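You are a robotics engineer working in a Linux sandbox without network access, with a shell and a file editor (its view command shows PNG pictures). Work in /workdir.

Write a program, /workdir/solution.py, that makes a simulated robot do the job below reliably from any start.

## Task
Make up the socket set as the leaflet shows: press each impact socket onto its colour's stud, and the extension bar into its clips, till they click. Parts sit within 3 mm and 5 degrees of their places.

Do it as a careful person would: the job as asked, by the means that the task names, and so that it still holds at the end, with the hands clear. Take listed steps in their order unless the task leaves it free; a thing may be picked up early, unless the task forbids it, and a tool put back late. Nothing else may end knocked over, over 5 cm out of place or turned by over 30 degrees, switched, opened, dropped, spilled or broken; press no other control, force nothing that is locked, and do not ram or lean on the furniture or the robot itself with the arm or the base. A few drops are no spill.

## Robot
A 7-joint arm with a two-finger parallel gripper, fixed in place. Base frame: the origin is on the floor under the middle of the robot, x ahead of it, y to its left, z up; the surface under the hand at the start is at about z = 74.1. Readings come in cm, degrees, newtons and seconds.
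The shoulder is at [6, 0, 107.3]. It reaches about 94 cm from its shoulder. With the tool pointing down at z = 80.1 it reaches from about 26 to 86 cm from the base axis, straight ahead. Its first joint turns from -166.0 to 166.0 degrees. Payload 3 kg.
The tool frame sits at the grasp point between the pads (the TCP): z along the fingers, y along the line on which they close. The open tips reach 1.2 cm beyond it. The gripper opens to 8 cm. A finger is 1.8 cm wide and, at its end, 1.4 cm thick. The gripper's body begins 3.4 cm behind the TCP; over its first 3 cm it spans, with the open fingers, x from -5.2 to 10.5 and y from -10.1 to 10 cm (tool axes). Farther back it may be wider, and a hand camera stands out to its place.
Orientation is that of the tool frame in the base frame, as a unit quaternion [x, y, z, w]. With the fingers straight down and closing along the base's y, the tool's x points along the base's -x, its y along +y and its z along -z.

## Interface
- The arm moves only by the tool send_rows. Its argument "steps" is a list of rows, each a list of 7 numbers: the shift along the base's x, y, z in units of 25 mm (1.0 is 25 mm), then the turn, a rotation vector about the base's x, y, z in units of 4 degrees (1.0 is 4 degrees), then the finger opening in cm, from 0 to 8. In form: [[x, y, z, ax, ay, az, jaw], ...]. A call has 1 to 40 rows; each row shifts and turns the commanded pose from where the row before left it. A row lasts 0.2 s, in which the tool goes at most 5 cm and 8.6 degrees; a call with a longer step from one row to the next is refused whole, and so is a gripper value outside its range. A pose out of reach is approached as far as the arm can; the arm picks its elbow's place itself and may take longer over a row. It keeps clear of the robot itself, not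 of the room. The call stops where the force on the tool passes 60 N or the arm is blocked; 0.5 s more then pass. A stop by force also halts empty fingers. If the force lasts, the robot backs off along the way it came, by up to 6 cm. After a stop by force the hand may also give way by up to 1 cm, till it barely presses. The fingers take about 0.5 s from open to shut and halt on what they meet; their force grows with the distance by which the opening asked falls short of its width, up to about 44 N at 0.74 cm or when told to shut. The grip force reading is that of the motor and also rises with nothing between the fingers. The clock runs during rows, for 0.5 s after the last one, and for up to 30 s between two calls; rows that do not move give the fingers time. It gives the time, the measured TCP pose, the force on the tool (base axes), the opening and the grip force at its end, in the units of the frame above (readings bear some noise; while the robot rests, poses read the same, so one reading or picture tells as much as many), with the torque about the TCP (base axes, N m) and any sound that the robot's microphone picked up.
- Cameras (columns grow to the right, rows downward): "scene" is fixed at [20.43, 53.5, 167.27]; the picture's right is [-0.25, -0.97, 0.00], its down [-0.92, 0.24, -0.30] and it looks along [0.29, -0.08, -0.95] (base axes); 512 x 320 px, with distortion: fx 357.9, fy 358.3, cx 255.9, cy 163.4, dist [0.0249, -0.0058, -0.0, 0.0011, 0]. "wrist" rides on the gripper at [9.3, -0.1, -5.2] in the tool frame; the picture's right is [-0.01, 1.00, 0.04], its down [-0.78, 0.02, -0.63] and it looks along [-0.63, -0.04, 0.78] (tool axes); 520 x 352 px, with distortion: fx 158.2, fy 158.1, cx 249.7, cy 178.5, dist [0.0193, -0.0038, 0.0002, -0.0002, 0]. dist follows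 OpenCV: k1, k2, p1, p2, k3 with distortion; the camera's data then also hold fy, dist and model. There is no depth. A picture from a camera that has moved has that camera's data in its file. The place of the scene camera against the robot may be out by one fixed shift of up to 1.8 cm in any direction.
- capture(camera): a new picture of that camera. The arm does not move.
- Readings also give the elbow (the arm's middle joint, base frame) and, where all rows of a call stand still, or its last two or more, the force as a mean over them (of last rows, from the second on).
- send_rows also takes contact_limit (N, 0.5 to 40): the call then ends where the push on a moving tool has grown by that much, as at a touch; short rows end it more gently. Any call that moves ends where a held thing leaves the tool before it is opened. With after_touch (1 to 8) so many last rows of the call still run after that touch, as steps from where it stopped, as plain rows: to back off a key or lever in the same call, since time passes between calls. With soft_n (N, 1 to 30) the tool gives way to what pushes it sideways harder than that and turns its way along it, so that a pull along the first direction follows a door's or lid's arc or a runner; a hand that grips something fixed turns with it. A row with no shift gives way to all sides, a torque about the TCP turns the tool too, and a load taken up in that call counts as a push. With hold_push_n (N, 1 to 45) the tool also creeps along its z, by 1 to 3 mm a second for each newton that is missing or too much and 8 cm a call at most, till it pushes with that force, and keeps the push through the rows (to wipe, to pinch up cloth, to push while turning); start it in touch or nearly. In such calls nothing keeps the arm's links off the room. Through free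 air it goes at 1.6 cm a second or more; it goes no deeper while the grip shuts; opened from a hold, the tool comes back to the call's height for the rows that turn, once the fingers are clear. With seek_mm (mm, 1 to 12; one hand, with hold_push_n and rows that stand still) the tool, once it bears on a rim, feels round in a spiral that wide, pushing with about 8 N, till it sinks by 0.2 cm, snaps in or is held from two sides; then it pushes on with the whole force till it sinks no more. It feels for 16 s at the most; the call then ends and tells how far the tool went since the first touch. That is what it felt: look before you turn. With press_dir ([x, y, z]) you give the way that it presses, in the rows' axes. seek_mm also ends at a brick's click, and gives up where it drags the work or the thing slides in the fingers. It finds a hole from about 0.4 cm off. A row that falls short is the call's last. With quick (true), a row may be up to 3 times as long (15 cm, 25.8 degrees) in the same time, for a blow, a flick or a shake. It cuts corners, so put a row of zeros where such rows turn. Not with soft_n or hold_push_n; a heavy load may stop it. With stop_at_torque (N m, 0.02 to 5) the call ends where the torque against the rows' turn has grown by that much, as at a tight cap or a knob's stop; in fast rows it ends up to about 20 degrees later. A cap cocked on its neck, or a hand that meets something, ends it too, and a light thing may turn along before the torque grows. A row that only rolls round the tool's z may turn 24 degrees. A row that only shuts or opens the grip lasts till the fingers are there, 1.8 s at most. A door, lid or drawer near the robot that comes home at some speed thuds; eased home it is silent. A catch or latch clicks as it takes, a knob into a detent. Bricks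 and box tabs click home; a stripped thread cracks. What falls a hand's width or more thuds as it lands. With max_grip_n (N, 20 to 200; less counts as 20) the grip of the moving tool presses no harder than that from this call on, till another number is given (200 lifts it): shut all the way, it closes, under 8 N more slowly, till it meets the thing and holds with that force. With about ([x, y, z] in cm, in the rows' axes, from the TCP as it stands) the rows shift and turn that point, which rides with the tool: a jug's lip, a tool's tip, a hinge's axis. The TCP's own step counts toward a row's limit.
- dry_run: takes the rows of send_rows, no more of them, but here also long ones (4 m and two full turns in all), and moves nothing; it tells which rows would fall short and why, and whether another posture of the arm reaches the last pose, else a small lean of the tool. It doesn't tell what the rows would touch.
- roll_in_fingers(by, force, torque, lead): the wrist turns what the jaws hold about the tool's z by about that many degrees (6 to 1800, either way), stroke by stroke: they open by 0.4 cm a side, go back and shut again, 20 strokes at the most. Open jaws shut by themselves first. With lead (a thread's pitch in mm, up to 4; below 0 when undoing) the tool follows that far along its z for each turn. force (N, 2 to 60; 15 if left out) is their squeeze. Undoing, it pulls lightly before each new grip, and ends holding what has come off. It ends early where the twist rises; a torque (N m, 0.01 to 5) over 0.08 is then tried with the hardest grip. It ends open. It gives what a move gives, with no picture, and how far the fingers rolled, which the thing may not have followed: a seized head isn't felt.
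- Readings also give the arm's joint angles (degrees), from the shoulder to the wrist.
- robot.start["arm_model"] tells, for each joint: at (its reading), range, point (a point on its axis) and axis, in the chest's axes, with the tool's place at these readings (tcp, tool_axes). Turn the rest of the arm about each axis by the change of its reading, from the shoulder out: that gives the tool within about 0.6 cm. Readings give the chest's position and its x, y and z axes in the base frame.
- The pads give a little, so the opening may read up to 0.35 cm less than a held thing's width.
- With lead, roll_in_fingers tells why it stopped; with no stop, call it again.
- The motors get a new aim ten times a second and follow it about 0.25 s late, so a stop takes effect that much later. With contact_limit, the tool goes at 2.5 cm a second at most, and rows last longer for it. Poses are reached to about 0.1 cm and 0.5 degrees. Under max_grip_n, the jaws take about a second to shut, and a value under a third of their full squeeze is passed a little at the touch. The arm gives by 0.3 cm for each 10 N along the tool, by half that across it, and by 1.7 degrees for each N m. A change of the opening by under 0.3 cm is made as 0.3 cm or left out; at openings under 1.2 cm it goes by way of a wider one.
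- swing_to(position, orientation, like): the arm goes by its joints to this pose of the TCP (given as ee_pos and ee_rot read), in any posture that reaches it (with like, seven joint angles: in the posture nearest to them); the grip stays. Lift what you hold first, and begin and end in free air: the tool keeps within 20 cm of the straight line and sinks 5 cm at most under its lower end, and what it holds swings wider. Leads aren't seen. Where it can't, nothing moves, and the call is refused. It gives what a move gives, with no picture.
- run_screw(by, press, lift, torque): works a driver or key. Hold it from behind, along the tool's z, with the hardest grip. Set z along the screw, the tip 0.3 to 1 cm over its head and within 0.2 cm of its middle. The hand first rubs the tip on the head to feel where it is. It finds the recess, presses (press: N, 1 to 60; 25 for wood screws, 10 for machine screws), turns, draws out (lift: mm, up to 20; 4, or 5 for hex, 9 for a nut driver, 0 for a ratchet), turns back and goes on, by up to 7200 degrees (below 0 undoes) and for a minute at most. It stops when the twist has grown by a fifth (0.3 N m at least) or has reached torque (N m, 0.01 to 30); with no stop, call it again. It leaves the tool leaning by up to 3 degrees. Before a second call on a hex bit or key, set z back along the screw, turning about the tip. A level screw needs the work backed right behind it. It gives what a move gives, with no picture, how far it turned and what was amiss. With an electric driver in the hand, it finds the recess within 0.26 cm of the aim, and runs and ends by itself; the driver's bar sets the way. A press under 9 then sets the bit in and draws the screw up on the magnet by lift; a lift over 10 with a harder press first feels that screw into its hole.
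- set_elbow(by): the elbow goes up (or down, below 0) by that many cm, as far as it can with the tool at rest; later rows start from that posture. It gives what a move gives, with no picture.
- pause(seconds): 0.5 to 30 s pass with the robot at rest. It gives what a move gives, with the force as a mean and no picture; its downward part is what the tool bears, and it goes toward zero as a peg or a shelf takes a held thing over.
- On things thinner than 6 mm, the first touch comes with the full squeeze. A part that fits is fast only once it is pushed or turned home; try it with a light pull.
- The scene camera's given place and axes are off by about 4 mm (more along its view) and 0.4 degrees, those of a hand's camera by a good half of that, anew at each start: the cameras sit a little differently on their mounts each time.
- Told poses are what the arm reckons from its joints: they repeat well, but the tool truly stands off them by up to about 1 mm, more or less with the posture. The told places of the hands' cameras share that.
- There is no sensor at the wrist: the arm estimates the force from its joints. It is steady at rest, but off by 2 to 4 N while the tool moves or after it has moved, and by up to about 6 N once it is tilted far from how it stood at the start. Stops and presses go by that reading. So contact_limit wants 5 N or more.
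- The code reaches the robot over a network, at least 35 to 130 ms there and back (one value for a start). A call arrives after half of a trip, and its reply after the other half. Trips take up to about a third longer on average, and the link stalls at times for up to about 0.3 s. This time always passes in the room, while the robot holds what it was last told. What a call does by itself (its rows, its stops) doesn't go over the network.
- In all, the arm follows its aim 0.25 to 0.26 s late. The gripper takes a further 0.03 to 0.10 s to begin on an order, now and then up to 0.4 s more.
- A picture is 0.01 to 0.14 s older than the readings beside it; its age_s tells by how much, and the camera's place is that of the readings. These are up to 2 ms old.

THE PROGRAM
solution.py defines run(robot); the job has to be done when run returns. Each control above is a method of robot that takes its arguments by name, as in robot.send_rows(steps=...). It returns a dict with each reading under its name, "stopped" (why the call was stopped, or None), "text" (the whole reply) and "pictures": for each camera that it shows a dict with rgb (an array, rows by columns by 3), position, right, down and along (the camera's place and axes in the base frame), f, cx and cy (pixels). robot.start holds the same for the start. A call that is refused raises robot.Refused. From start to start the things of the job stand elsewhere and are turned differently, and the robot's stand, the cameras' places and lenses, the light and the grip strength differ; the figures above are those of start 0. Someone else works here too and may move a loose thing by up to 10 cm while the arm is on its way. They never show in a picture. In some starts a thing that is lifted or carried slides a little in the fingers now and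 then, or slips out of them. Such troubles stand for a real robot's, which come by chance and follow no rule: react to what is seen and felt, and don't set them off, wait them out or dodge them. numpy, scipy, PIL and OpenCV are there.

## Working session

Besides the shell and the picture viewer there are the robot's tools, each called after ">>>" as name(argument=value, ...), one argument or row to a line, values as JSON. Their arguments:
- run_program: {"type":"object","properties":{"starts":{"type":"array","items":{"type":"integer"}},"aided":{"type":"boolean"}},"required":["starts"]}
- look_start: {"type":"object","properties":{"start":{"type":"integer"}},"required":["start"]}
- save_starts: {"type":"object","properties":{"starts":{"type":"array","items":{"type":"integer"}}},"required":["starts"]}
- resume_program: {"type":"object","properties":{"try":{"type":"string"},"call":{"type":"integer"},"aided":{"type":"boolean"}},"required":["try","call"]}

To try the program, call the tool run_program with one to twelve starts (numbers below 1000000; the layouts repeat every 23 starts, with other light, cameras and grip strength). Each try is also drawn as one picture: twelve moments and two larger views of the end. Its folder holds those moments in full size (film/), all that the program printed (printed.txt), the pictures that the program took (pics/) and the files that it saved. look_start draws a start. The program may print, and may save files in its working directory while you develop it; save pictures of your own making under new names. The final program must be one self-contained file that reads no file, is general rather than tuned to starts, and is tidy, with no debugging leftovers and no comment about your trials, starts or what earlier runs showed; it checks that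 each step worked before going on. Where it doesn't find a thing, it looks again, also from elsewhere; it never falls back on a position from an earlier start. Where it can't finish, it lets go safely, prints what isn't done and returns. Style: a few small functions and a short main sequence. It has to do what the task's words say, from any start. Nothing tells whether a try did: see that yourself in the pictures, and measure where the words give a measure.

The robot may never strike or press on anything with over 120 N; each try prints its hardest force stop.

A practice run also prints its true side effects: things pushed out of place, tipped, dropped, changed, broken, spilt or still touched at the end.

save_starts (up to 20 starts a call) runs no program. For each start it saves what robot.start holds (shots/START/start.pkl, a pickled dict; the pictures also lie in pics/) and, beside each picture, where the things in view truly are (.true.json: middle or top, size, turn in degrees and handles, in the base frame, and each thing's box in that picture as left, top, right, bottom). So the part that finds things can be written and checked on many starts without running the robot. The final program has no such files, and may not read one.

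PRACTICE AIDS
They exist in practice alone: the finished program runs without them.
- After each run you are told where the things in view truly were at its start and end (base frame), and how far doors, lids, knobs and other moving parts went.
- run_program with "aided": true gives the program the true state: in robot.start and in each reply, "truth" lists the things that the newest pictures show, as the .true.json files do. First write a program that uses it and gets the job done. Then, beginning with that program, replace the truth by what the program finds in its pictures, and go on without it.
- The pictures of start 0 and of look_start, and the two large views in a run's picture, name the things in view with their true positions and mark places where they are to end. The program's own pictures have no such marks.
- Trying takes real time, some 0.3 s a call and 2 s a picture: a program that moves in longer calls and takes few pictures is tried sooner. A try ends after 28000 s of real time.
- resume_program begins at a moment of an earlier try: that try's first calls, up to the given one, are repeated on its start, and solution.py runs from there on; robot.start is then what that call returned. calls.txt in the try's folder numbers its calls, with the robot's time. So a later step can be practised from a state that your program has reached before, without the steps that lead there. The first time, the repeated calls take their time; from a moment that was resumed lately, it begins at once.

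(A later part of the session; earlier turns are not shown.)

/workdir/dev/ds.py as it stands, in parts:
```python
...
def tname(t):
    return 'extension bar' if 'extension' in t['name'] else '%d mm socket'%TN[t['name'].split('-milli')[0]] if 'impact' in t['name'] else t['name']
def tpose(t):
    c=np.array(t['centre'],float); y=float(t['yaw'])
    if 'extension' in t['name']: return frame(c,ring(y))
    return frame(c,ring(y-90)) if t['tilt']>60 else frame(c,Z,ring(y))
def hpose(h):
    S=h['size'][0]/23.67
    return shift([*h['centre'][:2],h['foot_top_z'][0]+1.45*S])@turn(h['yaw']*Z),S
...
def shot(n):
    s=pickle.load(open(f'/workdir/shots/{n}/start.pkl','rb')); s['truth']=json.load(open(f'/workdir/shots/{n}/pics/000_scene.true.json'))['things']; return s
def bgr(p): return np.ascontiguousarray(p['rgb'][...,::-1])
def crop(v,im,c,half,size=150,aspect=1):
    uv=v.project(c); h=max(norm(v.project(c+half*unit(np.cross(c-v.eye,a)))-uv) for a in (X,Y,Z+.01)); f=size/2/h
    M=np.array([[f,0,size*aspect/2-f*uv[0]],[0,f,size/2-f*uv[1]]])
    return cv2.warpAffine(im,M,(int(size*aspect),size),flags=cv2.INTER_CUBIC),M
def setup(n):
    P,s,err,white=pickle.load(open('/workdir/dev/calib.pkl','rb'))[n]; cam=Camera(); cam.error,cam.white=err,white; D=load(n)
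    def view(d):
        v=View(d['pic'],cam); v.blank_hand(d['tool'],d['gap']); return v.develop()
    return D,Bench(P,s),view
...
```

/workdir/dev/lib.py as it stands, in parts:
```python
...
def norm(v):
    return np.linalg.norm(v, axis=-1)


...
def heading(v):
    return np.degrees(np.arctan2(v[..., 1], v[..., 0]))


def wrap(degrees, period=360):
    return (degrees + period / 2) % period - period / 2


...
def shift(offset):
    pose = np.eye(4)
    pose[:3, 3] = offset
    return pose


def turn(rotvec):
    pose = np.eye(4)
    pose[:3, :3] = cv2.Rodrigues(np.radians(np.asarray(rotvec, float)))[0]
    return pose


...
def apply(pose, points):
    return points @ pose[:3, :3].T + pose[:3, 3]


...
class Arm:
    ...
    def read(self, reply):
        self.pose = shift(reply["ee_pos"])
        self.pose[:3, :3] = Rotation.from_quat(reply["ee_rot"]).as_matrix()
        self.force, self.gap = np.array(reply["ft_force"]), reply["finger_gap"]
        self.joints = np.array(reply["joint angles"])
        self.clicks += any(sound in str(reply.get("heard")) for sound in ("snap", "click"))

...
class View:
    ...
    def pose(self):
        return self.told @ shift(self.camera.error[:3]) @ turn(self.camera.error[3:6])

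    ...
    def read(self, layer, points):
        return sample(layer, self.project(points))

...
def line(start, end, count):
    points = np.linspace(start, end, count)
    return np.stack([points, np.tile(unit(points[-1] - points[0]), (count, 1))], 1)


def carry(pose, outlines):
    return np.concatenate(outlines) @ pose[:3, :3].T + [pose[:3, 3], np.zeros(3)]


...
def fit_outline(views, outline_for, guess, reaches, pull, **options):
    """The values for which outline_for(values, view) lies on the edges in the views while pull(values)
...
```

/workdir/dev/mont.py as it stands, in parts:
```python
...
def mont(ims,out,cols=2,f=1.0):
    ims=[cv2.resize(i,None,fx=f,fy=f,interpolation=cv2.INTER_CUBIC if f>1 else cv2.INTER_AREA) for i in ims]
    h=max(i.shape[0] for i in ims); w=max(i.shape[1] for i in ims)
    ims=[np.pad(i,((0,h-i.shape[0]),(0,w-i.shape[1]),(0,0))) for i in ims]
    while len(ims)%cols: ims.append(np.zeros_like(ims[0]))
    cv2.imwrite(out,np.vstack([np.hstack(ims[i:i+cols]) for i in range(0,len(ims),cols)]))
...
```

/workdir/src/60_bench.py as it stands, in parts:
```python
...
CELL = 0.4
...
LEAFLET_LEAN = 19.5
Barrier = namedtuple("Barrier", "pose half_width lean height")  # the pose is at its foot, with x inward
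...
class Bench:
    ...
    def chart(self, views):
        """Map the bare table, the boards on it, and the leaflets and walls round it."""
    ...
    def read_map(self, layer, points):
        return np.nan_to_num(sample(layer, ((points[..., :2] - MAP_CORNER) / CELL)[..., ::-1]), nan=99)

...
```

```bash
cd /workdir && cat src/60_bench.py src/70_plan.py
```

```text
# ---------------------------------------------------------------- the bench

CELL = 0.4
MAP_CORNER = np.array([-20.0, -110.0])
MAP_SHAPE = (350, 550)
LEAFLET_LEAN = 19.5
Barrier = namedtuple("Barrier", "pose half_width lean height")  # the pose is at its foot, with x inward


def opened(mask, radius):
    """The mask without its parts that are narrower than twice this radius."""
    return distance_to(distance_to(~mask) > radius) <= radius


def distance_to(mask):
    return np.minimum(CELL * cv2.distanceTransform(np.uint8(~mask), cv2.DIST_L2, cv2.DIST_MASK_PRECISE), 99)


def signed_distance(mask):
    return np.where(mask, CELL / 2 - distance_to(~mask), distance_to(mask) - CELL / 2)


def patches(mask, least_area):
    labels, count = ndimage.label(mask)
    return [labels == i + 1 for i in np.nonzero(np.bincount(labels[mask])[1:] * CELL ** 2 > least_area)[0]]


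def rectangle_round(mask):
    corners = cv2.boxPoints(cv2.minAreaRect(cv2.findNonZero(np.uint8(mask))))
    return cv2.fillConvexPoly(np.zeros(mask.shape, np.uint8), np.int32(np.round(corners)), 1) > 0


def straight_runs(points):
    """Yields a pose in the middle of each long straight run among these level points, with y along it."""
    normals = ring(np.arange(0, 180, 0.5))
    while len(points) > 40:
        bins = np.round(points @ normals.T / 0.8).astype(int) + 200
        votes = np.array([np.bincount(column, minlength=400) for column in bins.T])
        best, offset = np.unravel_index(votes.argmax(), votes.shape)
        if votes.max() < 35:
            return
        pose = frame(np.median(points[bins[:, best] == offset], 0), Z, normals[best])
        points = points[abs(bins[:, best] - offset) > 2]
        yield pose


class Bench:
    """What is known of the table and of the things on it."""

    def __init__(self, holder, scale):
        self.holder, self.scale = holder, scale
        self.table = holder[2, 3] - scale * PLATE[2]
        self.parts = make_parts(scale)
        self.cells = grid(*(corner + CELL * np.arange(n) for corner, n in zip(MAP_CORNER, MAP_SHAPE)),
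                          [self.table]).reshape(*MAP_SHAPE, 3)
        self.bare = np.zeros(MAP_SHAPE, bool)
        self.board_distance = self.foreign_distance = self.rest_distance = distance_to(self.bare)
        self.barriers = []

    def placed(self, without=None):
        return [(part, part.pose) for part in self.parts if part is not without and part.pose is not None]

    def chart(self, views):
        """Map the bare table, the boards on it, and the leaflets and walls round it."""
        green, wood = (np.fmax.reduce([view.read(view.likeness(colour), self.cells + height * Z) for view in views])
                       for colour, height in ((TABLE_COLOUR, 0), (BOARD_COLOUR, self.scale * BOARD_HEIGHT)))
        boards = sorted((rectangle_round(patch) for patch in patches(opened(wood > 0.6, 1.0), 80)),
                        key=lambda board: norm(self.cells[board] - self.holder[:3, 3]).min())
        wooden, foreign = (np.any(some + [np.zeros(MAP_SHAPE, bool)], 0) for some in (boards, boards[2:]))
        self.board_distance, self.foreign_distance = signed_distance(wooden), signed_distance(foreign)
        self.bare = np.any(patches(opened(green > 0.6, 0.5), 60), 0) & ~wooden
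        low = self.bare | (self.board_distance < 0.7) | (self.holder_gap(self.cells) < 0.7)
        border = opened(np.isfinite(green) & ~low, 3) & (distance_to(low) < 1.2 * CELL)
        eyes = np.array([view.eye for view in views] + [np.zeros(3)])
        self.barriers = []
        for run, flip in product(straight_runs(self.cells[border]), (0, 180)):
            if apply(inv(run @ turn(flip * Z)), eyes)[:, 0].max() < -3:
                self.barriers += self.barriers_along(run @ turn(flip * Z), np.isfinite(green) & ~low, views)

    def barriers_along(self, pose, tall, views):
        """Yields the wall, or the leaflets, whose foot is on this pose's y axis."""
        if np.sum(apply(inv(pose), self.cells[self.bare])[:, 0] > 3) * CELL ** 2 < 60:
            yield Barrier(pose, 200, 0, 200)
            return
        along = np.arange(-100, 100, 0.2)[:, None] * Y
        runs, count = ndimage.label(ndimage.binary_closing(
            self.read_map(np.float32(tall), apply(pose, along + 1.2 * X)) > 0.5, np.ones(12)))
        for foot in (along[runs == run + 1] for run in range(count)):
            if np.ptp(foot[:, 1]) > 15:
                middle, edge = pose @ shift(foot.mean(0)), [line(foot[0] - foot.mean(0), foot[-1] - foot.mean(0), 60)]
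                (depth, yaw), _ = fit_outline(views, lambda v, _: carry(middle @ shift(v[0] * X) @ turn(v[1] * Z), edge),
                                              np.zeros(2), (0.8, 0.5, 0.3), lambda values: values)
                yield Barrier(middle @ shift((depth - 0.35) * X) @ turn(yaw * Z), np.ptp(foot[:, 1]) / 2, LEAFLET_LEAN, 29)

    def chart_rests(self, views, middle):
        """Map the bar's rests round a place from these close views; they are of a redder wood than the boards."""
        near = (norm((self.cells - middle)[..., :2]) < 12) & (self.board_distance < -1)
        redder = []
        for view in views:
            hue, wood = heading(cv2.blur(view.tint, (3, 3))), view.likeness(BOARD_COLOUR) > 0.7
            usual = np.median(heading(view.tint)[wood]) if wood.any() else BOARD_COLOUR.hue
            layer = np.float32(ramp(abs(usual - 16 - hue), 13, 10) * ramp(norm(view.tint), 0.1, 0.2))
            for part, pose in self.placed():
                layer[view.cover(apply(pose, part.hull()))] = np.nan
            redder.append(view.read(layer, self.cells[near] + 1.5 * Z))
        near[near] = known_mean(np.transpose(redder), 0.1) > 0.5
        self.rest_distance = signed_distance(ndimage.binary_opening(near, np.ones((2, 2)))) - 0.2

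    def read_map(self, layer, points):
        return np.nan_to_num(sample(layer, ((points[..., :2] - MAP_CORNER) / CELL)[..., ::-1]), nan=99)

    def barrier_gap(self, points):
        gap = np.full(points.shape[:-1], 99.0)
        for pose, half_width, slope, height in self.barriers:
            local = apply(inv(pose), points)
            front = -local @ turn(slope * Y)[:3, 0]
            gap = np.minimum(gap, solid_gap(front, abs(local[..., 1]) - half_width, local[..., 2] - height))
        return gap

    def clutter_gap(self, points):
        """Distance from things that are only roughly known: the bar's rests, and all on another kit's boards."""
        return np.minimum(*(solid_gap(self.read_map(distance, points), points[..., 2] - self.table - height)
                            for distance, height in ((self.rest_distance, 2.5), (self.foreign_distance, 7.5))))

    def holder_gap(self, points):
        local = apply(inv(self.holder), points) / self.scale
        return self.scale * np.minimum.reduce([solid_gap(*np.moveaxis(abs(local - middle) - half, -1, 0))
                                               for middle, half in HOLDER_BOXES])

    def gap(self, points, without=None):
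        """Distance of each point from the nearest known thing."""
        height = points[..., 2] - self.table
        boards = solid_gap(self.read_map(self.board_distance, points), height - self.scale * BOARD_HEIGHT)
        gap = np.minimum.reduce([height, boards, self.barrier_gap(points)])
        near = (height < 12) & (norm(points - self.holder[:3, 3]) < 22)
        gap[near] = np.minimum(gap[near], self.holder_gap(points[near]))
        for part, pose in self.placed(without):
            near = norm(points - pose[:3, 3]) < part.length / 2 + 8
            gap[near] = np.minimum(gap[near], part.gap(pose, points[near]))
        return gap

    def free_spot(self, part, shoulder):
        """A place on bare table, well within reach, with room for the hand round it."""
        free = self.bare & (self.holder_gap(self.cells) > 0)
        for other in self.parts:
            if other.pose is not None:
                under = norm((self.cells - other.pose[:3, 3])[..., :2]) < other.length / 2 + 1.5
                free = free | (under & ~self.boards) if other is part else free & ~under
        room = np.minimum(ndimage.distance_transform_edt(free) * CELL, self.holder_gap(self.cells))
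        distance = norm((self.cells - shoulder)[..., :2])
        merit = (np.minimum(room, 13) + np.minimum(room, part.length / 2 + 4) * 3
                 + np.minimum(self.barrier_gap(self.cells), 25)
                 - (distance - 54) ** 2 / 40 - norm(self.cells - self.holder[:3, 3]) / 15)
        return self.cells.reshape(-1, 3)[np.argmax(merit)]
# ---------------------------------------------------------------- planning

STANDOFF = 4.5  # the hand takes its last look from this far before a grasp
TRAVEL_HEIGHT = 7.2  # of the lowest point of hand and load over the table
Grasp = namedtuple("Grasp", "pose width jaw cost")


def crowding(job, poses, jaw, load=None):
    """A cost for each tool pose that grows as hand or wrist come near to anything but the load."""
    def gap(points):
        placed = points @ poses[:, :3, :3].transpose(0, 2, 1) + poses[:, None, :3, 3]
        return job.bench.gap(placed, load).min(1), job.bench.clutter_gap(placed).min(1)

    fingers, finger_clutter = gap(np.vstack([finger_points(jaw, -1), finger_points(jaw, 1)]))
    body, body_clutter = gap(job.body)
    posture = job.arm.posture(poses)
    back = unit(posture.elbow - posture.wrist)
    joints = np.stack([posture.wrist + aside * posture.hinge + along * back
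                       for aside, along in ((0, 0), (7.5, 0), (6, 8), (3, 16), (0, 24))], 1)
    wrist = job.bench.gap(joints, load).min(1) - 5.5
    cost = (3 * ramp(fingers, 0.6, 0) ** 2 + 6 * ramp(np.minimum(body, wrist), 1.8, 0) ** 2
            + 5 * ramp(np.minimum(finger_clutter, body_clutter), 0.8, -0.5))
    return np.where((fingers < 0.15) | (body < 0.4) | (wrist < 0.4), np.inf, cost)


def pose_cost(job, poses, jaw, load=None):
    poses = np.array(poses)
    cost = job.arm.strain(poses)
    reachable = np.isfinite(cost)
    if reachable.any():
        cost[reachable] += crowding(job, poses[reachable], jaw, load)
    return cost


def effort(arm, start, poses):
    """A small cost for turning the hand from one pose to each of the others."""
    poses = np.array(poses)
    roll = abs(arm.posture(poses).roll - arm.posture(start).roll)
    return (roll + 2 * angle(poses[:, :3, 2], start[:3, 2])) / 300


def plan_route(job, goal):
    """Rows to the goal: up, across and down, drawn in toward the base as far as tall things ask."""
    arm, bench = job.arm, job.bench
    jaw = max(arm.gap, arm.jaw)
    points = np.vstack([job.body, finger_points(jaw, -1), finger_points(jaw, 1)]
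                       + ([apply(job.grip, job.load.hull())] if job.load else []))
    ends = np.array([arm.polar(arm.aim), arm.polar(goal)])
    hang = max(-(points @ pose[2, :3]).min() for pose in [arm.aim] + arm.path([goal]))
    ends[:, 2] = np.maximum(ends[:, 2], bench.table + TRAVEL_HEIGHT + hang)
    routes = []
    for farthest, rise in ((np.inf, 0), (70, 0), (62, 0), (54, 0), (54, 6), (46, 6)):
        inner = ends + [0, 0, rise, 0, 0, 0]
        inner[:, 1] = np.minimum(inner[:, 1], farthest)
        stops = [arm.from_polar(*stop) for stop in (ends[0], *inner, ends[1])] + [goal]
        stops = [b for a, b in zip([arm.aim] + stops, stops) if not np.allclose(a, b)] or [goal]
        route = arm.path(stops, 3.5 if job.load else 4.5)
        room = min(bench.barrier_gap(apply(pose, points)).min() for pose in route)
        stretch = arm.posture(np.array(route)).slack.min()
        routes.append((len(route) / 100 - min(room, 2.5) - 5 * min(stretch, 0.3), route))
    return min(routes, key=lambda entry: entry[0])[1]


def plan_view(job, target, distance=17.0, unlike=(), spins=range(-90, 181, 45), slant=35.0):
    """A tool pose that shows the target well, and from another side than the views in `unlike`."""
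    arm = job.arm
    poses, costs = [], []
    for inward, nod, spin, aside, farther in product((0, -20, -40), (0, 25), spins, (12, 25, 36), (0, 4, 9, 16)):
        pose = arm.from_polar(heading(target - arm.shoulder), 0, 0, 0, inward, spin) @ turn(nod * Y)
        sight = (pose @ turn(-aside * Y))[:3, 2]
        pose[:3, 3] = target - (distance + farther) * sight - pose[:3, :3] @ job.lens
        poses.append(pose)
        costs.append(farther / 4 + abs(angle(sight, -Z) - slant) / 15 + abs(aside - 30) / 25
                     + sum(3 * ramp(angle(sight, target - view.eye), 45, 0) for view in unlike))
    costs = costs + pose_cost(job, poses, OPEN, job.load) + effort(arm, arm.aim, poses)
    costs += 6 * ramp(np.array(poses)[:, 2, 3] - job.bench.table, TRAVEL_HEIGHT + 1.5, TRAVEL_HEIGHT - 1)
    return poses[np.argmin(costs)] if np.isfinite(costs.min()) else None


def socket_grasps(part):
    """Yields (tool pose, width, cost): across the socket from all sides, and by its two ends."""
    upright = part.pose[2, 2] > 0.9
    base = part.pose if upright else frame(part.pose[:3, 3], part.pose[:3, 2])
    top = part.length / 2 - 0.7
    for around, slant, flip in product(range(0, 360, 15), (0, 15, 30, 40, 45, 50, 60, 75, 90, 110, 130, 140), (0, 180)):
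        side = base @ turn(around * Z)
        hand = turn(slant * Y) @ DOWN @ turn(flip * Z)
        if (side @ hand)[2, 2] > -0.58 or (slant == 0 and flip):
            continue
        along = top if slant <= 60 else -top if part.pose[2, 2] < -0.5 else 0
        for out in (0, 0.3, 0.6) if slant else (0,):
            yield side @ shift([out, 0, along]) @ hand, 2 * part.radius, out
    if abs(part.pose[2, 2]) < 0.5:
        for around, skew, flip, out in product(range(-50, 51, 10), (0, -20, 20), (90, -90), (0.1, 0.5)):
            hand = turn(skew * X) @ turn(around * Z) @ turn(90 * Y) @ DOWN @ turn(flip * Z)
            width = part.length + (0.6 if skew else 0)
            yield base @ shift(out * X) @ hand, width, 1.5 + out + abs(skew) / 5


def bar_grasps(part):
    """Yields (tool pose, width, cost): across the shaft, near its middle."""
    level = frame(part.pose[:3, 3], part.pose[:3, 2])
    roll = wrap(heading((inv(level) @ part.pose)[:3, 0]), 90)
    for around, slant, flip, along in product((roll, roll / 2, 0, -20, 20, -35, 35), range(50, 131, 20), (0, 180),
                                              (-0.3, -3.0, 2.5)):
        hand = turn(slant * Y) @ DOWN @ turn(flip * Z)
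        facing_hole = hand[2, 0] < 0
        cost = abs(around - roll) / 30 + abs(slant - 90) / 15 + abs(along) + (0 if facing_hole else 1.5)
        yield level @ turn(around * Z) @ shift([0.4, 0, along]) @ hand, 2 * part.sections[1, 0], cost


def rate_grasps(job, part):
    """The feasible grasps of the part where it lies, the cheapest first."""
    poses, widths, costs = map(np.array, zip(*(socket_grasps if part.is_socket else bar_grasps)(part)))
    costs = costs + effort(job.arm, job.arm.aim, poses)
    for failed in part.failed_grasps:
        costs += 4 * ramp(norm(turn_of(poses @ inv(failed))), 40, 0) * (norm((poses - failed)[:, :3, 3]) < 3)
    grasps = []
    for width, (play, price) in product(set(widths), ((1.6, 0), (0.8, 1))):
        same = widths == width
        total = costs[same] + price + pose_cost(job, poses[same], width + play)
        grasps += [Grasp(pose, width, width + play, cost) for pose, cost in zip(poses[same], total) if cost < np.inf]
    return sorted(grasps, key=lambda grasp: grasp.cost)


def seat_places(job, part, grip):
    """Yields (part pose, cost) for the four ways in which the part fits its seat."""
    if not part.is_socket and abs(inv(grip)[2, 3]) > 1.2:
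        return
    for quarter in range(0, 360, 90):
        place = job.bench.holder @ part.seat @ turn(quarter * Z)
        tilt = angle((place @ inv(grip))[:3, 2], -Z)
        if tilt < 25:
            yield place, tilt / 2.5 if part.is_socket else tilt / 10


def standing_places(job, part, grip):
    """Yields (part pose, cost) for standing a socket on the free spot; a slight lean rights itself."""
    slant = angle(grip[:3, 2], -Z)
    if not part.is_socket or slant > 56:
        return
    for spin, tip in product(range(0, 360, 30), (0, 6, 12) if slant > 25 else (0,)):
        place = turn(spin * Z) @ turn(tip * unit(np.cross(inv(grip)[:3, 2], -Z)))
        yield shift(job.spot + part.rest_height(place[:3, 2]) * Z) @ place, 7 + tip / 6


def lying_places(job, part, grip):
    """Yields (part pose, cost) for laying the part on the free spot, across the arm's direction."""
    axis = grip[:3, 2]
    if abs(axis[2]) > 0.8:
        return
    held = inv(frame(grip[:3, 3], axis, -Z)) @ grip
    for side, off in product((-90, 90), (0, -20, 20, -40, 40)):
        direction = ring(heading(job.spot - job.arm.shoulder) + side + off)
        place = frame(job.spot + part.radius * Z, direction)
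        next_grasp = place @ shift([0.6, 0, 1.2]) @ turn(45 * Y) @ DOWN
        sequel = min(pose_cost(job, [next_grasp], 4.0, part)[0], 12) if part.is_socket else 0
        yield place @ held, 15 + abs(off) / 40 + sequel / 2


def plan_place(job, part, grip, start, kinds):
    """The cheapest (cost, part pose, kind) at which the part, so gripped, can be put."""
    options = [(place, cost, kind) for kind in kinds for place, cost in kind(job, part, grip)]
    if not options:
        return np.inf, None, None
    places, costs, kinds = zip(*options)
    tools = np.array(places) @ inv(grip)
    width = part.length if abs(grip[1, 2]) > 0.7 else 2 * part.sections[len(part.sections) // 2, 0]
    costs = costs + pose_cost(job, tools, width + 0.8, part) + effort(job.arm, start, tools)
    best = np.argmin(costs)
    return costs[best], places[best], kinds[best]


def plan_grasp(job, part):
    """The grasp that brings the part to its seat, or else a step nearer to that; or None."""
    best, least, tried = None, np.inf, {}
    for grasp in rate_grasps(job, part):
        if grasp.cost >= least:
            break
        grip = inv(grasp.pose) @ part.pose
        family = tuple(np.round(grip[:3, 2], 1))
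        tried[family] = tried.get(family, 0) + 1
        if tried[family] > (3 if part.is_socket and grip[2, 2] > -0.9 else 30):
            continue
        before = pose_cost(job, [grasp.pose @ shift(-back * Z) for back in (1.5, 3, STANDOFF)], grasp.jaw)
        cost = grasp.cost + before.max() / 4 + plan_place(job, part, grip, grasp.pose, ALL_PLACES)[0]
        if cost < least:
            best, least = grasp, cost
    return best


ALL_PLACES = (seat_places, standing_places, lying_places)
```

```bash
cd /workdir && for f in build.sh ds.py collect.py fake.py t1.py t2.py t5.py t6.py; do echo "=== $f"; cat dev/$f; done; ls runs; ls shots/0 shots/0/pics
```

```text
=== build.sh
#!/bin/bash
# usage: build.sh [hook files...]  -> solution.py (and dev/lib.py without hooks)
cd /workdir
python3 - "$@" <<'PY'
import glob,sys
s='\n\n\n'.join(open(f).read().strip('\n') for f in sorted(glob.glob('src/*.py')))+'\n'
open('dev/lib.py','w').write(s)
open('solution.py','w').write(s+''.join(open(f).read() for f in sys.argv[1:]))
PY
python3 -c "import ast;ast.parse(open('solution.py').read())"
=== ds.py
import sys,pickle,glob,json,time
sys.path.insert(0,'/workdir/dev')
from lib import *
from mont import mont
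np.set_printoptions(precision=2,suppress=True,linewidth=170)
TN={'fifteen':15,'seventeen':17,'nineteen':19,'twenty-one':21,'twenty-two':22,'twenty-four':24,'twenty-seven':27,'thirty':30}
def tname(t):
    return 'extension bar' if 'extension' in t['name'] else '%d mm socket'%TN[t['name'].split('-milli')[0]] if 'impact' in t['name'] else t['name']
def tpose(t):
    c=np.array(t['centre'],float); y=float(t['yaw'])
    if 'extension' in t['name']: return frame(c,ring(y))
    return frame(c,ring(y-90)) if t['tilt']>60 else frame(c,Z,ring(y))
def hpose(h):
    S=h['size'][0]/23.67
    return shift([*h['centre'][:2],h['foot_top_z'][0]+1.45*S])@turn(h['yaw']*Z),S
def load(n):
    return pickle.load(open(glob.glob(f'/workdir/runs/01[123]_start{n}/data.pkl')[0],'rb'))
def shot(n):
    s=pickle.load(open(f'/workdir/shots/{n}/start.pkl','rb')); s['truth']=json.load(open(f'/workdir/shots/{n}/pics/000_scene.true.json'))['things']; return s
def bgr(p): return np.ascontiguousarray(p['rgb'][...,::-1])
def crop(v,im,c,half,size=150,aspect=1):
    uv=v.project(c); h=max(norm(v.project(c+half*unit(np.cross(c-v.eye,a)))-uv) for a in (X,Y,Z+.01)); f=size/2/h
    M=np.array([[f,0,size*aspect/2-f*uv[0]],[0,f,size/2-f*uv[1]]])
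    return cv2.warpAffine(im,M,(int(size*aspect),size),flags=cv2.INTER_CUBIC),M
def setup(n):
    P,s,err,white=pickle.load(open('/workdir/dev/calib.pkl','rb'))[n]; cam=Camera(); cam.error,cam.white=err,white; D=load(n)
    def view(d):
        v=View(d['pic'],cam); v.blank_hand(d['tool'],d['gap']); return v.develop()
    return D,Bench(P,s),view
def show(v,rgb,p,P,c=None,txt='',size=200):
    im,M=crop(v,np.ascontiguousarray(rgb[...,::-1]),P[:3,3] if c is None else c,p.length/2+1.8,size)
    im=(255*(im/255)**0.75).astype(np.uint8)
    for q in v.project(carry(P,[part_outline(p,apply(inv(P),v.eye),True)])[:,0])@M[:,:2].T+M[:,2]:
        if abs(q).max()<1e4: cv2.circle(im,tuple(q.round().astype(int)),1,(255,255,0))
    for i,t in enumerate(txt.split('\n')): cv2.putText(im,t,(3,14+i*(size-20)),0,.45,(0,255,255))
    return im
=== collect.py

import pickle, time
TN={'fifteen':15,'seventeen':17,'nineteen':19,'twenty-one':21,'twenty-two':22,'twenty-four':24,'twenty-seven':27,'thirty':30}
def tname(t):
    return 'extension bar' if 'extension' in t['name'] else '%d mm socket'%TN[t['name'].split('-milli')[0]] if 'impact' in t['name'] else t['name']
def tpose(t):
    c=np.array(t['centre'],float); y=float(t['yaw'])
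    if 'extension' in t['name']: return frame(c,ring(y))
    return frame(c,ring(y-90)) if t['tilt']>60 else frame(c,Z,ring(y))
class J: pass
def run(robot):
    job=J(); arm=job.arm=Arm(robot); job.load=None; D=[]; T={}; log=open('log.txt','w')
    cam=Camera(); job.lens=apply(inv(arm.pose),robot.start['pictures']['wrist']['position']); job.body=body_points(job.lens)
    T.update({tname(t):t for t in robot.start['truth']})
    h=T['socket holder']; S=h['size'][0]/23.67
    b=job.bench=Bench(shift([*h['centre'][:2],h['foot_top_z'][0]+1.45*S])@turn(h['yaw']*Z),S)
    def snap(tag):
        r=robot.capture(camera='wrist'); T.update({tname(t):t for t in r['truth']})
        D.append(dict(tag=tag,pic=r['pictures']['wrist'],tool=arm.pose,gap=arm.gap,truth=r['truth'],all=dict(T)))
        for p in b.parts:
            if p.name in T: p.pose=tpose(T[p.name])
        for t in r['truth']:
            if t['name']=='leaflet' and not any(norm(q[:2,3]-t['centre'][:2])<15 for q,_ in b.barriers):
                n=ring(t['yaw']+90.); b.barriers.append((frame(np.r_[t['centre'][:2],b.table]-n*t['size'][1]/2,Z,n),t['size'][0]/2))
            if 'board' in t['name']:
                l=apply(inv(shift(t['centre'])@turn(t['yaw']*Z)),b.cells)
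                b.board_distance=np.minimum(b.board_distance,solid_gap(abs(l[...,0])-t['size'][0]/2,abs(l[...,1])-t['size'][1]/2)).astype(np.float32)
    def travel(goal):
        ok=arm.follow(plan_route(job,goal)); p=arm.posture(goal)
        print('go',ok,arm.polar(goal).round(0),'slack %.1f roll %.0f twist %.0f'%(p.slack,p.roll,p.twist),arm.joints.round(0),(arm.pose-goal)[:3,3].round(2),turn_of(arm.pose@inv(goal)).round(1),file=log,flush=True)
        return ok
    a0=heading(b.holder[:3,3]-arm.shoulder)
    sg=1 if arm.polar(arm.pose)[0]<a0 else -1
    for da,r,z,t in ((-36,52,104,10),(-12,56,104,10),(12,56,104,10),(36,52,104,10),(25,36,98,25),(-25,36,98,25)):
        travel(arm.from_polar(a0+sg*da,r,z,0,t,0)); snap('survey')
    print('barriers',len(b.barriers),file=log)
    for spin,slant in ((-90,30),(0,5),(0,50),(90,10),(170,25)):
        travel(plan_view(job,b.holder[:3,3],17,spins=[spin],slant=slant)); snap('holder')
    b.bare=(b.board_distance>0)&(b.cells@ring(a0)>25)
    for p in b.parts:
        arm.jaw=8.; travel(plan_view(job,p.pose[:3,3])); snap('look '+p.name)
        t0=time.process_time(); job.spot=b.free_spot(p,arm.shoulder); g=plan_grasp(job,p)
        if g is None: print('NO GRASP',p.name,file=log); print('NO GRASP',p.name); continue
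        pl=plan_place(job,p,inv(g.pose)@p.pose,g.pose,ALL_PLACES)
        print('PLAN',p.name,'%.1f %.1f'%(g.cost,pl[0]),pl[2].__name__,(inv(g.pose)@p.pose)[:3,2].round(2),'t %.1f'%(time.process_time()-t0),file=log)
        arm.jaw=float(g.jaw); old=p.pose; travel(g.pose@shift(-STANDOFF*Z)); snap('pre '+p.name)
        if norm((old-p.pose)[:3,3])>0.2 or 5<T[p.name]['tilt']<60 and p.is_socket: continue
        if not p.is_socket and T[p.name]['tilt']!=10: continue
        ok=arm.move(g.pose,0.4,contact_limit=8); print('  approach',ok,(arm.pose-g.pose)[:3,3].round(2),'slack %.2f'%arm.posture(g.pose).slack,file=log)
        if ok:
            arm.set_jaw(0); print('  gap %.2f of %.2f'%(arm.gap,g.width),file=log); arm.move(shift(3*Z)@g.pose); snap('hand '+p.name)
            arm.move(shift(0.03*Z)@g.pose,0.6); arm.set_jaw(g.jaw)
        arm.move(g.pose@shift(-STANDOFF*Z))
    pickle.dump(D,open('data.pkl','wb'))
=== fake.py
# kinematics-free stand-in, to catch exceptions before a real run
import sys,pickle,json,numpy as np,os
sys.path.insert(0,'/workdir'); import solution as s
class R:
    def __init__(o,n):
        o.start=pickle.load(open(f'/workdir/shots/{n}/start.pkl','rb')); o.start['truth']=json.load(open(f'/workdir/shots/{n}/pics/000_scene.true.json'))['things']; o.r=dict(o.start)
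    def capture(o,camera): return o.r
    def send_rows(o,steps,**k):
        for r in steps:
            r=np.array(r); assert s.norm(r[:3])*2.5<5 and s.norm(r[3:6])*4<8.6,r
            o.r['ee_pos']=o.r['ee_pos']+r[:3]*2.5; o.r['ee_rot']=(s.Rotation.from_rotvec(r[3:6]*4,degrees=True)*s.Rotation.from_quat(o.r['ee_rot'])).as_quat()
        return o.r
os.chdir('/tmp'); s.run(R(int(sys.argv[1])))
=== t1.py
from ds import *
out={}
for n in range(23):
    D=load(n); H,S=hpose(D[0]['all']['socket holder']); t0=time.time()
    v=View(shot(n)['pictures']['scene'],Camera()); v.camera.learn_white(v.rgb,0.04); v.develop()
    sc,P,s=spot_holder(v,np.array([20,0,75.5]),75,(0.94,1.0,1.06))
    msg='%2d scene %.1f %.1f'%(n,sc,norm((P-H)[:2,3]))
    cam=Camera(); vs=[View(d['pic'],cam) for d in D]; cam.learn_white([v.rgb for v in vs[:4]],0.04); w0=cam.white
    for v,d in zip(vs,D): v.blank_hand(d['tool'],d['gap']); v.develop()
    r=calibrate(vs[:11],P[:3,3]); H,S=hpose(D[10]['all']['socket holder'])
    if r is None: H,S=hpose(D[-1]['all']['socket holder']); r=calibrate(vs,H[:3,3]); msg+=' (late)'
    P,s=r or hpose(D[-1]['all']['socket holder']); msg+='' if r else 'FAILED'
    if n in (7,15,20,22): print(msg,(P-H)[:3,3],'%.3f'%(s-S),cam.error[[2,6,7]],end=' | ' if n%2==0 else '\n')
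    out[n]=(P,s,cam.error,cam.white)
pickle.dump(out,open('/workdir/dev/calib.pkl','wb'))
=== t2.py
from ds import *
from multiprocessing import Pool
def one(n):
    D,b,view=setup(n); t0=time.time(); vs=[view(d) for d in D[:6]]; msg='%2d'%n
    for p in b.parts:
        T=tpose(D[5]['all'][p.name]); L=[]
        for v in vs: L+=spot_part(v,p,b.table+0.45,b.holder[:3,3],50)
        M=np.array([x[1] for x in L]); ok=norm(M[:,:2,3]-T[:2,3])<2.5; sc=np.array([x[0] for x in L])
        vi=np.repeat(np.arange(6),4)[:len(L)]
        near=norm(M[:,None,:2,3]-M[None,:,:2,3])<2
        tot=sum((near*sc*(vi==k)).max(1) for k in range(6))
        msg+=' | %s %.1f/%.1f%s'%(p.name[:2],(tot*ok).max(),(tot*(norm(M[:,:2,3]-T[:2,3])>4.5)).max(),' ' if ok[tot.argmax()] else '*')
    return msg+' %.0fs'%(time.time()-t0)
if __name__=='__main__':
    for m in Pool(2).imap(one,range(23)): print(m)
=== t5.py
from ds import *
from multiprocessing import Pool
def one(n):
    D,b,view=setup(n); R=[]
    for p in b.parts:
        for d in D:
            if d['tag'] in('look '+p.name,'pre '+p.name):
                v=view(d); t=d['all'][p.name]; T=tpose(t)
                if min(angle(T[:3,2],v.eye-T[:3,3]),angle(-T[:3,2],v.eye-T[:3,3]))<25: continue
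                L=spot_part(v,p,b.table+(0.45 if p.is_socket else 1),T[:3,3],14,4); C=[]
                for s,P in L:
                    P,e=measure_part([v],p,P); s2=rate(v,p,P[None,:3,3],P[None,:3,2])[0]; C.append((s2*e[0]**3,s,s2,e[0],P))
                if not C: C=[(0,0,0,0,shift(9*X)@T)]
                C.sort(key=lambda c:-c[0]); q,s,s2,e,P=C[0]; false=max([0]+[c[0] for c in C if norm((c[4]-T)[:3,3])>3])
                a=angle(P[:3,2],T[:3,2]); roll=wrap(heading((inv(T)@P)[:3,0]),90); tl=t['tilt']
                bad=norm((P-T)[:3,3])>0.7 or (a>8 and not (a>174 and tl>80) and abs(a-min(tl,abs(90-tl)))>4) or q<0.06 or (p.is_socket and tl==0 and abs(roll)>6) or (not p.is_socket and abs(abs(roll)-10)>6)
                R.append((n,d['tag'],q,s2,e,(P-T)[:3,3],a,tl,roll,false,show(v,d['pic']['rgb'],p,P,T[:3,3],'%d %s r%.2f e%.2f\n%.1f a%.0f t%d roll%.0f'%(n,d['tag'][:7],s2,e,norm((P-T)[:3,3]),a,tl,roll)) if bad else None))
    return R
if __name__=='__main__':
    R=sum(Pool(2).map(one,range(23)),[])
    for k in ('24','22','30','27','17','15','21','19','ex'):
            r=[x for x in R if ' '+k in x[1]]
            print(k,'q',np.percentile([x[2] for x in r],(0,10,50)),'edge',np.percentile([x[4] for x in r],(0,10,50)),'dz',np.percentile([x[5][2] for x in r],(10,50,90)),'dxy',np.percentile([norm(x[5][:2]) for x in r],(50,90)),'roll',np.percentile([x[8] for x in r],(10,50,90)).round(),'false %.2f'%max(x[9] for x in r))
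    ims=[x[-1] for x in R if x[-1] is not None]
    print(len(ims),len(R)); mont(ims[:45],'/workdir/v/a.png',9)
=== t6.py
from ds import *
ims=[]
for n in range(23):
    D,b,view=setup(n); b.holder=hpose(D[0]['all']['socket holder'])[0]; vs=[view(d) for d in D[:6]]; t0=time.time(); b.chart(vs)
    t=min([t for d in D+[shot(n)] for t in d['truth'] if t['name']=='leaflet'],key=lambda t:norm(t['centre']-b.holder[:3,3])); nn=ring(t['yaw']+90.); F=frame(np.r_[t['centre'][:2],b.table]-nn*t['size'][1]/2,Z,nn)
    q=min(b.barriers,key=lambda q:norm((q.pose-F)[:3,3])); E=inv(F)@q.pose
    print(n,E[:2,3].round(1),'%.1f dw %.1f'%(heading(E[:3,0]),q.half_width-t['size'][0]/2),[(round(x.half_width),round(wrap(heading(x.pose[:3,0])-heading(nn)))) for x in b.barriers])
    if n in (1,4,6,7,13,14,15,16,2,5,9,18):
        for p in b.parts: p.pose=tpose(D[-1]['all'][p.name])
        ds_=[d for d in D if d['tag'] in('look extension bar','pre extension bar')]; c=b.parts[-1].pose[:3,3]; cv=[view(d) for d in ds_]
        b.chart_rests(cv,c); a=np.arange(-14,14,0.09); P=(c*[1,1,0]+grid(a,a,[b.table+1.0])).reshape(len(a),-1,3)
        im=np.nan_to_num(cv[0].read(cv[0].rgb,P))[...,::-1].astype(np.uint8).copy()
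        im[abs(b.read_map(b.rest_distance,P))<.05]=(255,255,0); im[abs(b.read_map(b.foreign_distance,P))<.3]=(0,0,255); im[abs(b.read_map(b.board_distance,P))<.08]=(255,0,255); ims.append(im)
mont(ims,'/workdir/v/a.png',6)
002_start1
004_start0
005_start28
006_start9
007_start28
008_start28
009_start28
010_start28
011_start5
011_start8
012_start0
012_start1
012_start10
012_start11
012_start12
012_start2
012_start3
012_start4
012_start6
012_start7
012_start9
013_start13
013_start14
013_start15
013_start16
013_start17
013_start18
013_start19
013_start20
013_start21
013_start22
shots/0:
pics
start.pkl

shots/0/pics:
000_scene.json
000_scene.png
000_scene.true.json
000_wrist.json
000_wrist.png
000_wrist.true.json
```

View /workdir/start0/pics/000_scene.png

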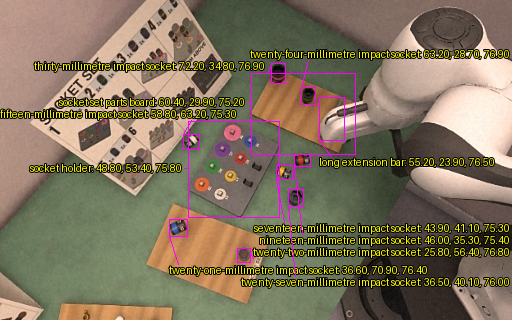

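```bash
cd /workdir/dev && python3 - <<'E'
from ds import *
for n in (0,23,5,28,8,31,12,35):
    T={tname(t):t for t in shot(n)['truth']}
    print(n,' '.join('%s(%.0f,%.0f y%.0f t%.0f)'%(k[:2],*t['centre'][:2],t['yaw'],t['tilt']) for k,t in sorted(T.items()) if 'socket' in k and 'board' not in k or 'bar' in k))
E
cat mont.py
```

```text
0 15(59,63 y29 t90) 17(44,41 y141 t90) 19(46,35 y178 t90) 21(37,71 y-170 t90) 22(26,56 y48 t0) 24(63,29 y54 t0) 27(36,40 y-20 t0) 30(72,35 y0 t0) ex(55,24 y-41 t10) so(49,53 y-42 t0)
23 15(59,63 y29 t90) 17(44,41 y141 t90) 19(46,35 y178 t90) 21(37,71 y-170 t90) 22(26,56 y48 t0) 24(63,29 y54 t0) 27(36,40 y-20 t0) 30(72,35 y0 t0) ex(55,24 y-41 t10) so(49,53 y-42 t0)
5 15(47,-3 y20 t90) 17(81,26 y7 t90) 19(77,0 y-175 t90) 21(66,45 y-66 t90) 22(67,52 y-93 t0) 24(94,-11 y-1 t0) 27(80,50 y-67 t16) 30(62,-25 y-132 t0) ex(60,-4 y-100 t10) so(54,16 y-4 t0)
28 15(47,-3 y20 t90) 17(81,26 y7 t90) 19(77,0 y-175 t90) 21(66,45 y-65 t90) 22(67,52 y-93 t0) 24(94,-11 y-1 t0) 27(80,50 y-67 t16) 30(62,-25 y-132 t0) ex(60,-4 y-100 t10) so(54,16 y-4 t0)
8 15(58,13 y-23 t90) 17(82,14 y-4 t90) 19(70,-14 y-61 t90) 21(78,28 y-160 t90) 22(70,-22 y123 t0) 24(58,-14 y145 t0) 27(79,-3 y-122 t0) 30(47,20 y4 t0) ex(67,19 y95 t10) so(63,-1 y-178 t0)
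31 15(58,13 y-23 t90) 17(82,14 y-3 t90) 19(70,-14 y-61 t90) 21(78,28 y-160 t90) 22(70,-21 y123 t0) 24(58,-14 y145 t0) 27(79,-3 y-122 t0) 30(47,20 y4 t0) ex(67,19 y95 t10) so(63,-1 y-178 t0)
12 15(26,79 y44 t90) 17(45,70 y1 t90) 19(78,49 y-114 t90) 21(17,75 y-32 t90) 22(51,37 y60 t0) 24(77,36 y29 t0) 27(57,47 y-52 t0) 30(28,71 y-75 t0) ex(33,81 y128 t10) so(36,52 y61 t0)
35 15(26,79 y44 t90) 17(45,69 y1 t90) 19(78,49 y-114 t90) 21(17,75 y-32 t90) 22(51,37 y60 t0) 24(77,36 y29 t0) 27(57,47 y-52 t0) 30(28,71 y-75 t0) ex(33,81 y128 t10) so(36,52 y61 t0)
import sys,cv2,numpy as np
def mont(ims,out,cols=2,f=1.0):
    ims=[cv2.resize(i,None,fx=f,fy=f,interpolation=cv2.INTER_CUBIC if f>1 else cv2.INTER_AREA) for i in ims]
    h=max(i.shape[0] for i in ims); w=max(i.shape[1] for i in ims)
    ims=[np.pad(i,((0,h-i.shape[0]),(0,w-i.shape[1]),(0,0))) for i in ims]
    while len(ims)%cols: ims.append(np.zeros_like(ims[0]))
    cv2.imwrite(out,np.vstack([np.hstack(ims[i:i+cols]) for i in range(0,len(ims),cols)]))
if __name__=='__main__':
    mont([cv2.imread(p) for p in sys.argv[4:]],sys.argv[1],int(sys.argv[2]),float(sys.argv[3]))
```

```bash
cd /workdir && python3 - <<'E'
import re
s=open('src/60_bench.py').read()
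s=s.replace('''            if apply(inv(run @ turn(flip * Z)), eyes)[:, 0].max() < -3:
                self.barriers += self.barriers_along(run @ turn(flip * Z), np.isfinite(green) & ~low, views)

    def barriers_along(self, pose, tall, views):
        """Yields the wall, or the leaflets, whose foot is on this pose's y axis."""
        if np.sum(apply(inv(pose), self.cells[self.bare])[:, 0] > 3) * CELL ** 2 < 60:
            yield Barrier(pose, 200, 0, 200)
            return
        along = np.arange(-100, 100, 0.2)[:, None] * Y
        runs, count = ndimage.label(ndimage.binary_closing(
            self.read_map(np.float32(tall), apply(pose, along + 1.2 * X)) > 0.5, np.ones(12)))
        for foot in (along[runs == run + 1] for run in range(count)):
            if np.ptp(foot[:, 1]) > 15:
                middle, edge = pose @ shift(foot.mean(0)), [line(foot[0] - foot.mean(0), foot[-1] - foot.mean(0), 60)]
                (depth, yaw), _ = fit_outline(views, lambda v, _: carry(middle @ shift(v[0] * X) @ turn(v[1] * Z), edge),
                                              np.zeros(2), (0.8, 0.5, 0.3), lambda values: values)
                yield Barrier(middle @ shift((depth - 0.35) * X) @ turn(yaw * Z), np.ptp(foot[:, 1]) / 2, LEAFLET_LEAN, 29)
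''','''            depths = apply(inv(run @ turn(flip * Z)), eyes)[:, 0]
            if depths.max() < -3 and depths[-1] < -25:
                self.barriers += self.barriers_along(run @ turn(flip * Z), low, np.isfinite(green) & ~low, views)

    def barriers_along(self, pose, low, tall, views):
        """Yields the wall, or the leaflets, whose foot is on this pose's y axis."""
        if np.sum(apply(inv(pose), self.cells[self.bare])[:, 0] > 3) * CELL ** 2 < 60:
            yield Barrier(pose, 200, 0, 200)
            return
        along = np.arange(-100, 100, 0.2)
        before, behind = (self.read_map(np.float32(mask), apply(pose, along[:, None] * Y + depth * X)) == 1
                          for mask, depth in ((low, -1.5), (tall, 1.2)))
        runs, count = ndimage.label(ndimage.binary_closing(behind, np.ones(12)))
        for foot in (runs == run + 1 for run in range(count)):
            middle, half = pose @ shift(along[foot].mean() * Y), np.ptp(along[foot]) / 2 + 0.2
            if half > 7 and before[foot].mean() > 0.6:
                edge = [line(-half * Y, half * Y, 60)]
                (depth, yaw), _ = fit_outline(views, lambda v, _: carry(middle @ shift(v[0] * X) @ turn(v[1] * Z), edge),
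                                              np.zeros(2), (0.8, 0.5, 0.3), lambda values: values)
                yield Barrier(middle @ shift((depth - 0.35) * X) @ turn(yaw * Z), half, LEAFLET_LEAN, 29)
''')
s=s.replace("np.ones((2, 2)))) - 0.2","np.ones((2, 2)))) - 0.45")
open('src/60_bench.py','w').write(s)
E
dev/build.sh; cd dev; rm -f ../v/a.png; python3 t6.py
```

```text
0 [ 0.3 -0.2] -0.0 dw -0.1 [(200, -91), (22, 0), (200, 0)]
1 [ 0.1 -0.1] -0.5 dw -0.0 [(200, -91), (21, -1), (17, 0), (200, 0)]
2 [0.2 0. ] 0.2 dw 0.5 [(200, -90), (23, 0), (25, 1), (200, 0)]
3 [ 0.  -0.5] 0.0 dw 0.1 [(200, -90), (200, 0), (22, 0), (23, 0), (10, 90)]
4 [ 0.1 -0.1] -0.6 dw 0.3 [(200, -92), (23, -1), (200, -1), (9, 90)]
5 [ 0.2 -0.5] 0.1 dw 0.4 [(200, -90), (200, 0), (20, 0), (14, 0)]
6 [ 0.1 -0.2] 0.6 dw 0.0 [(200, -88), (200, 2), (21, 1), (21, 3)]
7 [-0.1 -0.3] -0.2 dw -0.2 [(200, -90), (20, 0), (10, 1), (10, 0), (200, 0)]
8 [ 0.1 -0.4] 0.1 dw 0.1 [(200, -92), (21, 0), (18, -1), (200, -2), (10, 88)]
9 [0.1 0.2] 0.4 dw 0.2 [(200, -90), (22, 0), (21, 1), (200, 1), (10, 91)]
10 [-0.2 -0.3] -0.3 dw 0.2 [(200, -90), (200, 0), (20, 0), (20, 0)]
11 [-0.   0.1] 0.5 dw 0.1 [(200, -91), (20, 1), (18, -1), (200, -2)]
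12 [ 0.2 -0.4] -0.2 dw 0.5 [(200, -89), (22, 0), (200, 2)]
13 [ 0.  -0.2] -0.4 dw 0.1 [(200, -90), (200, -1), (22, 0), (11, 0)]
14 [ 0. -0.] -0.1 dw 0.5 [(200, -91), (21, 0), (7, 1), (200, 0)]
15 [-0.1 -0.3] 0.3 dw 0.3 [(200, -90), (21, 0), (20, 1), (200, 0)]
16 [ 0.2 -0.2] 0.3 dw -0.0 [(200, -90), (21, 0), (200, 0)]
17 [ 0.1 -0.4] 0.3 dw 0.3 [(200, -82), (21, 0), (200, 9)]
18 [0.  0.5] -0.5 dw 0.1 [(22, -1), (25, -1), (200, -92), (200, -1), (10, 89)]
19 [0.2 0.1] -0.2 dw 0.3 [(200, -91), (200, 0), (21, 0), (10, 0)]
20 [0.1 0.4] 0.4 dw 0.2 [(200, -96), (200, -6), (20, 0), (9, 83)]
21 [-0.1  0.2] -0.4 dw 0.2 [(200, -91), (23, 0), (11, 0), (200, -1)]
22 [ 0.2 -0.3] -0.4 dw 0.1 [(200, -92), (21, 0), (200, -2)]
```

```bash
cd /workdir/dev && rm -f ../v/a.png && python3 - <<'E'
from ds import *
ims=[]
for n,name in ((8,'17'),(2,'15'),(14,'15'),(15,'17'),(12,'19'),(12,'ex'),(0,'15'),(4,'ex')):
    D,b,view=setup(n); d=[d for d in D if d['tag'].startswith('look '+name)][0]; p=[p for p in b.parts if p.name.startswith(name)][0]
    b.holder=hpose(D[0]['all']['socket holder'])[0]; b.chart([view(x) for x in D[:6]])
    t=d['all'][p.name]; T=tpose(t); v=view(d)
    q=min([q for q in b.barriers if q.lean],key=lambda q:norm((q.pose-T)[:3,3])); E=inv(q.pose)@T
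    print(n,name,'rel leaflet',E[:3,3],'axis',heading(E[:3,2]).round(),'tilt',t['tilt'],'hw',q.half_width.round(1),'dist',norm(T[:2,3]-[6,0]).round(1),'leaflet vs bearing',wrap(heading(q.pose[:3,0])-heading(T[:3,3]-[6,0,0])).round(),'r,L',p.radius.round(2),p.length.round(2))
    ims.append(crop(v,bgr(d['pic']),T[:3,3],8,300)[0])
mont(ims,'/workdir/v/a.png',4)
E
```

```text
8 17 rel leaflet [-1.52 15.53  1.32] axis -100.0 tilt 90 hw 21.2 dist 77.7 leaflet vs bearing -4.0 r,L 1.28 3.79
2 15 rel leaflet [ -3.52 -11.35   1.21] axis 22.0 tilt 90 hw 22.7 dist 72.5 leaflet vs bearing 8.0 r,L 1.23 3.75
14 15 rel leaflet [-4.04 11.81  1.36] axis -130.0 tilt 90 hw 21.0 dist 81.0 leaflet vs bearing -7.0 r,L 1.26 3.84
15 17 rel leaflet [-3.63 -6.05  1.25] axis -130.0 tilt 90 hw 20.9 dist 74.1 leaflet vs bearing 0.0 r,L 1.19 3.52
12 19 rel leaflet [  2.   -27.25   1.42] axis 112.0 tilt 90 hw 21.9 dist 87.5 leaflet vs bearing 10.0 r,L 1.44 3.92
12 ex rel leaflet [-8.96 26.77  2.52] axis 84.0 tilt 10 hw 21.9 dist 85.1 leaflet vs bearing -28.0 r,L 1.24 14.44
0 15 rel leaflet [-3.26  1.72  1.2 ] axis -102.0 tilt 90 hw 21.7 dist 82.4 leaflet vs bearing -9.0 r,L 1.19 3.63
4 ex rel leaflet [-23.2  -23.46   1.84] axis 146.0 tilt 11 hw 22.6 dist 56.1 leaflet vs bearing 1.0 r,L 1.14 13.27
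```

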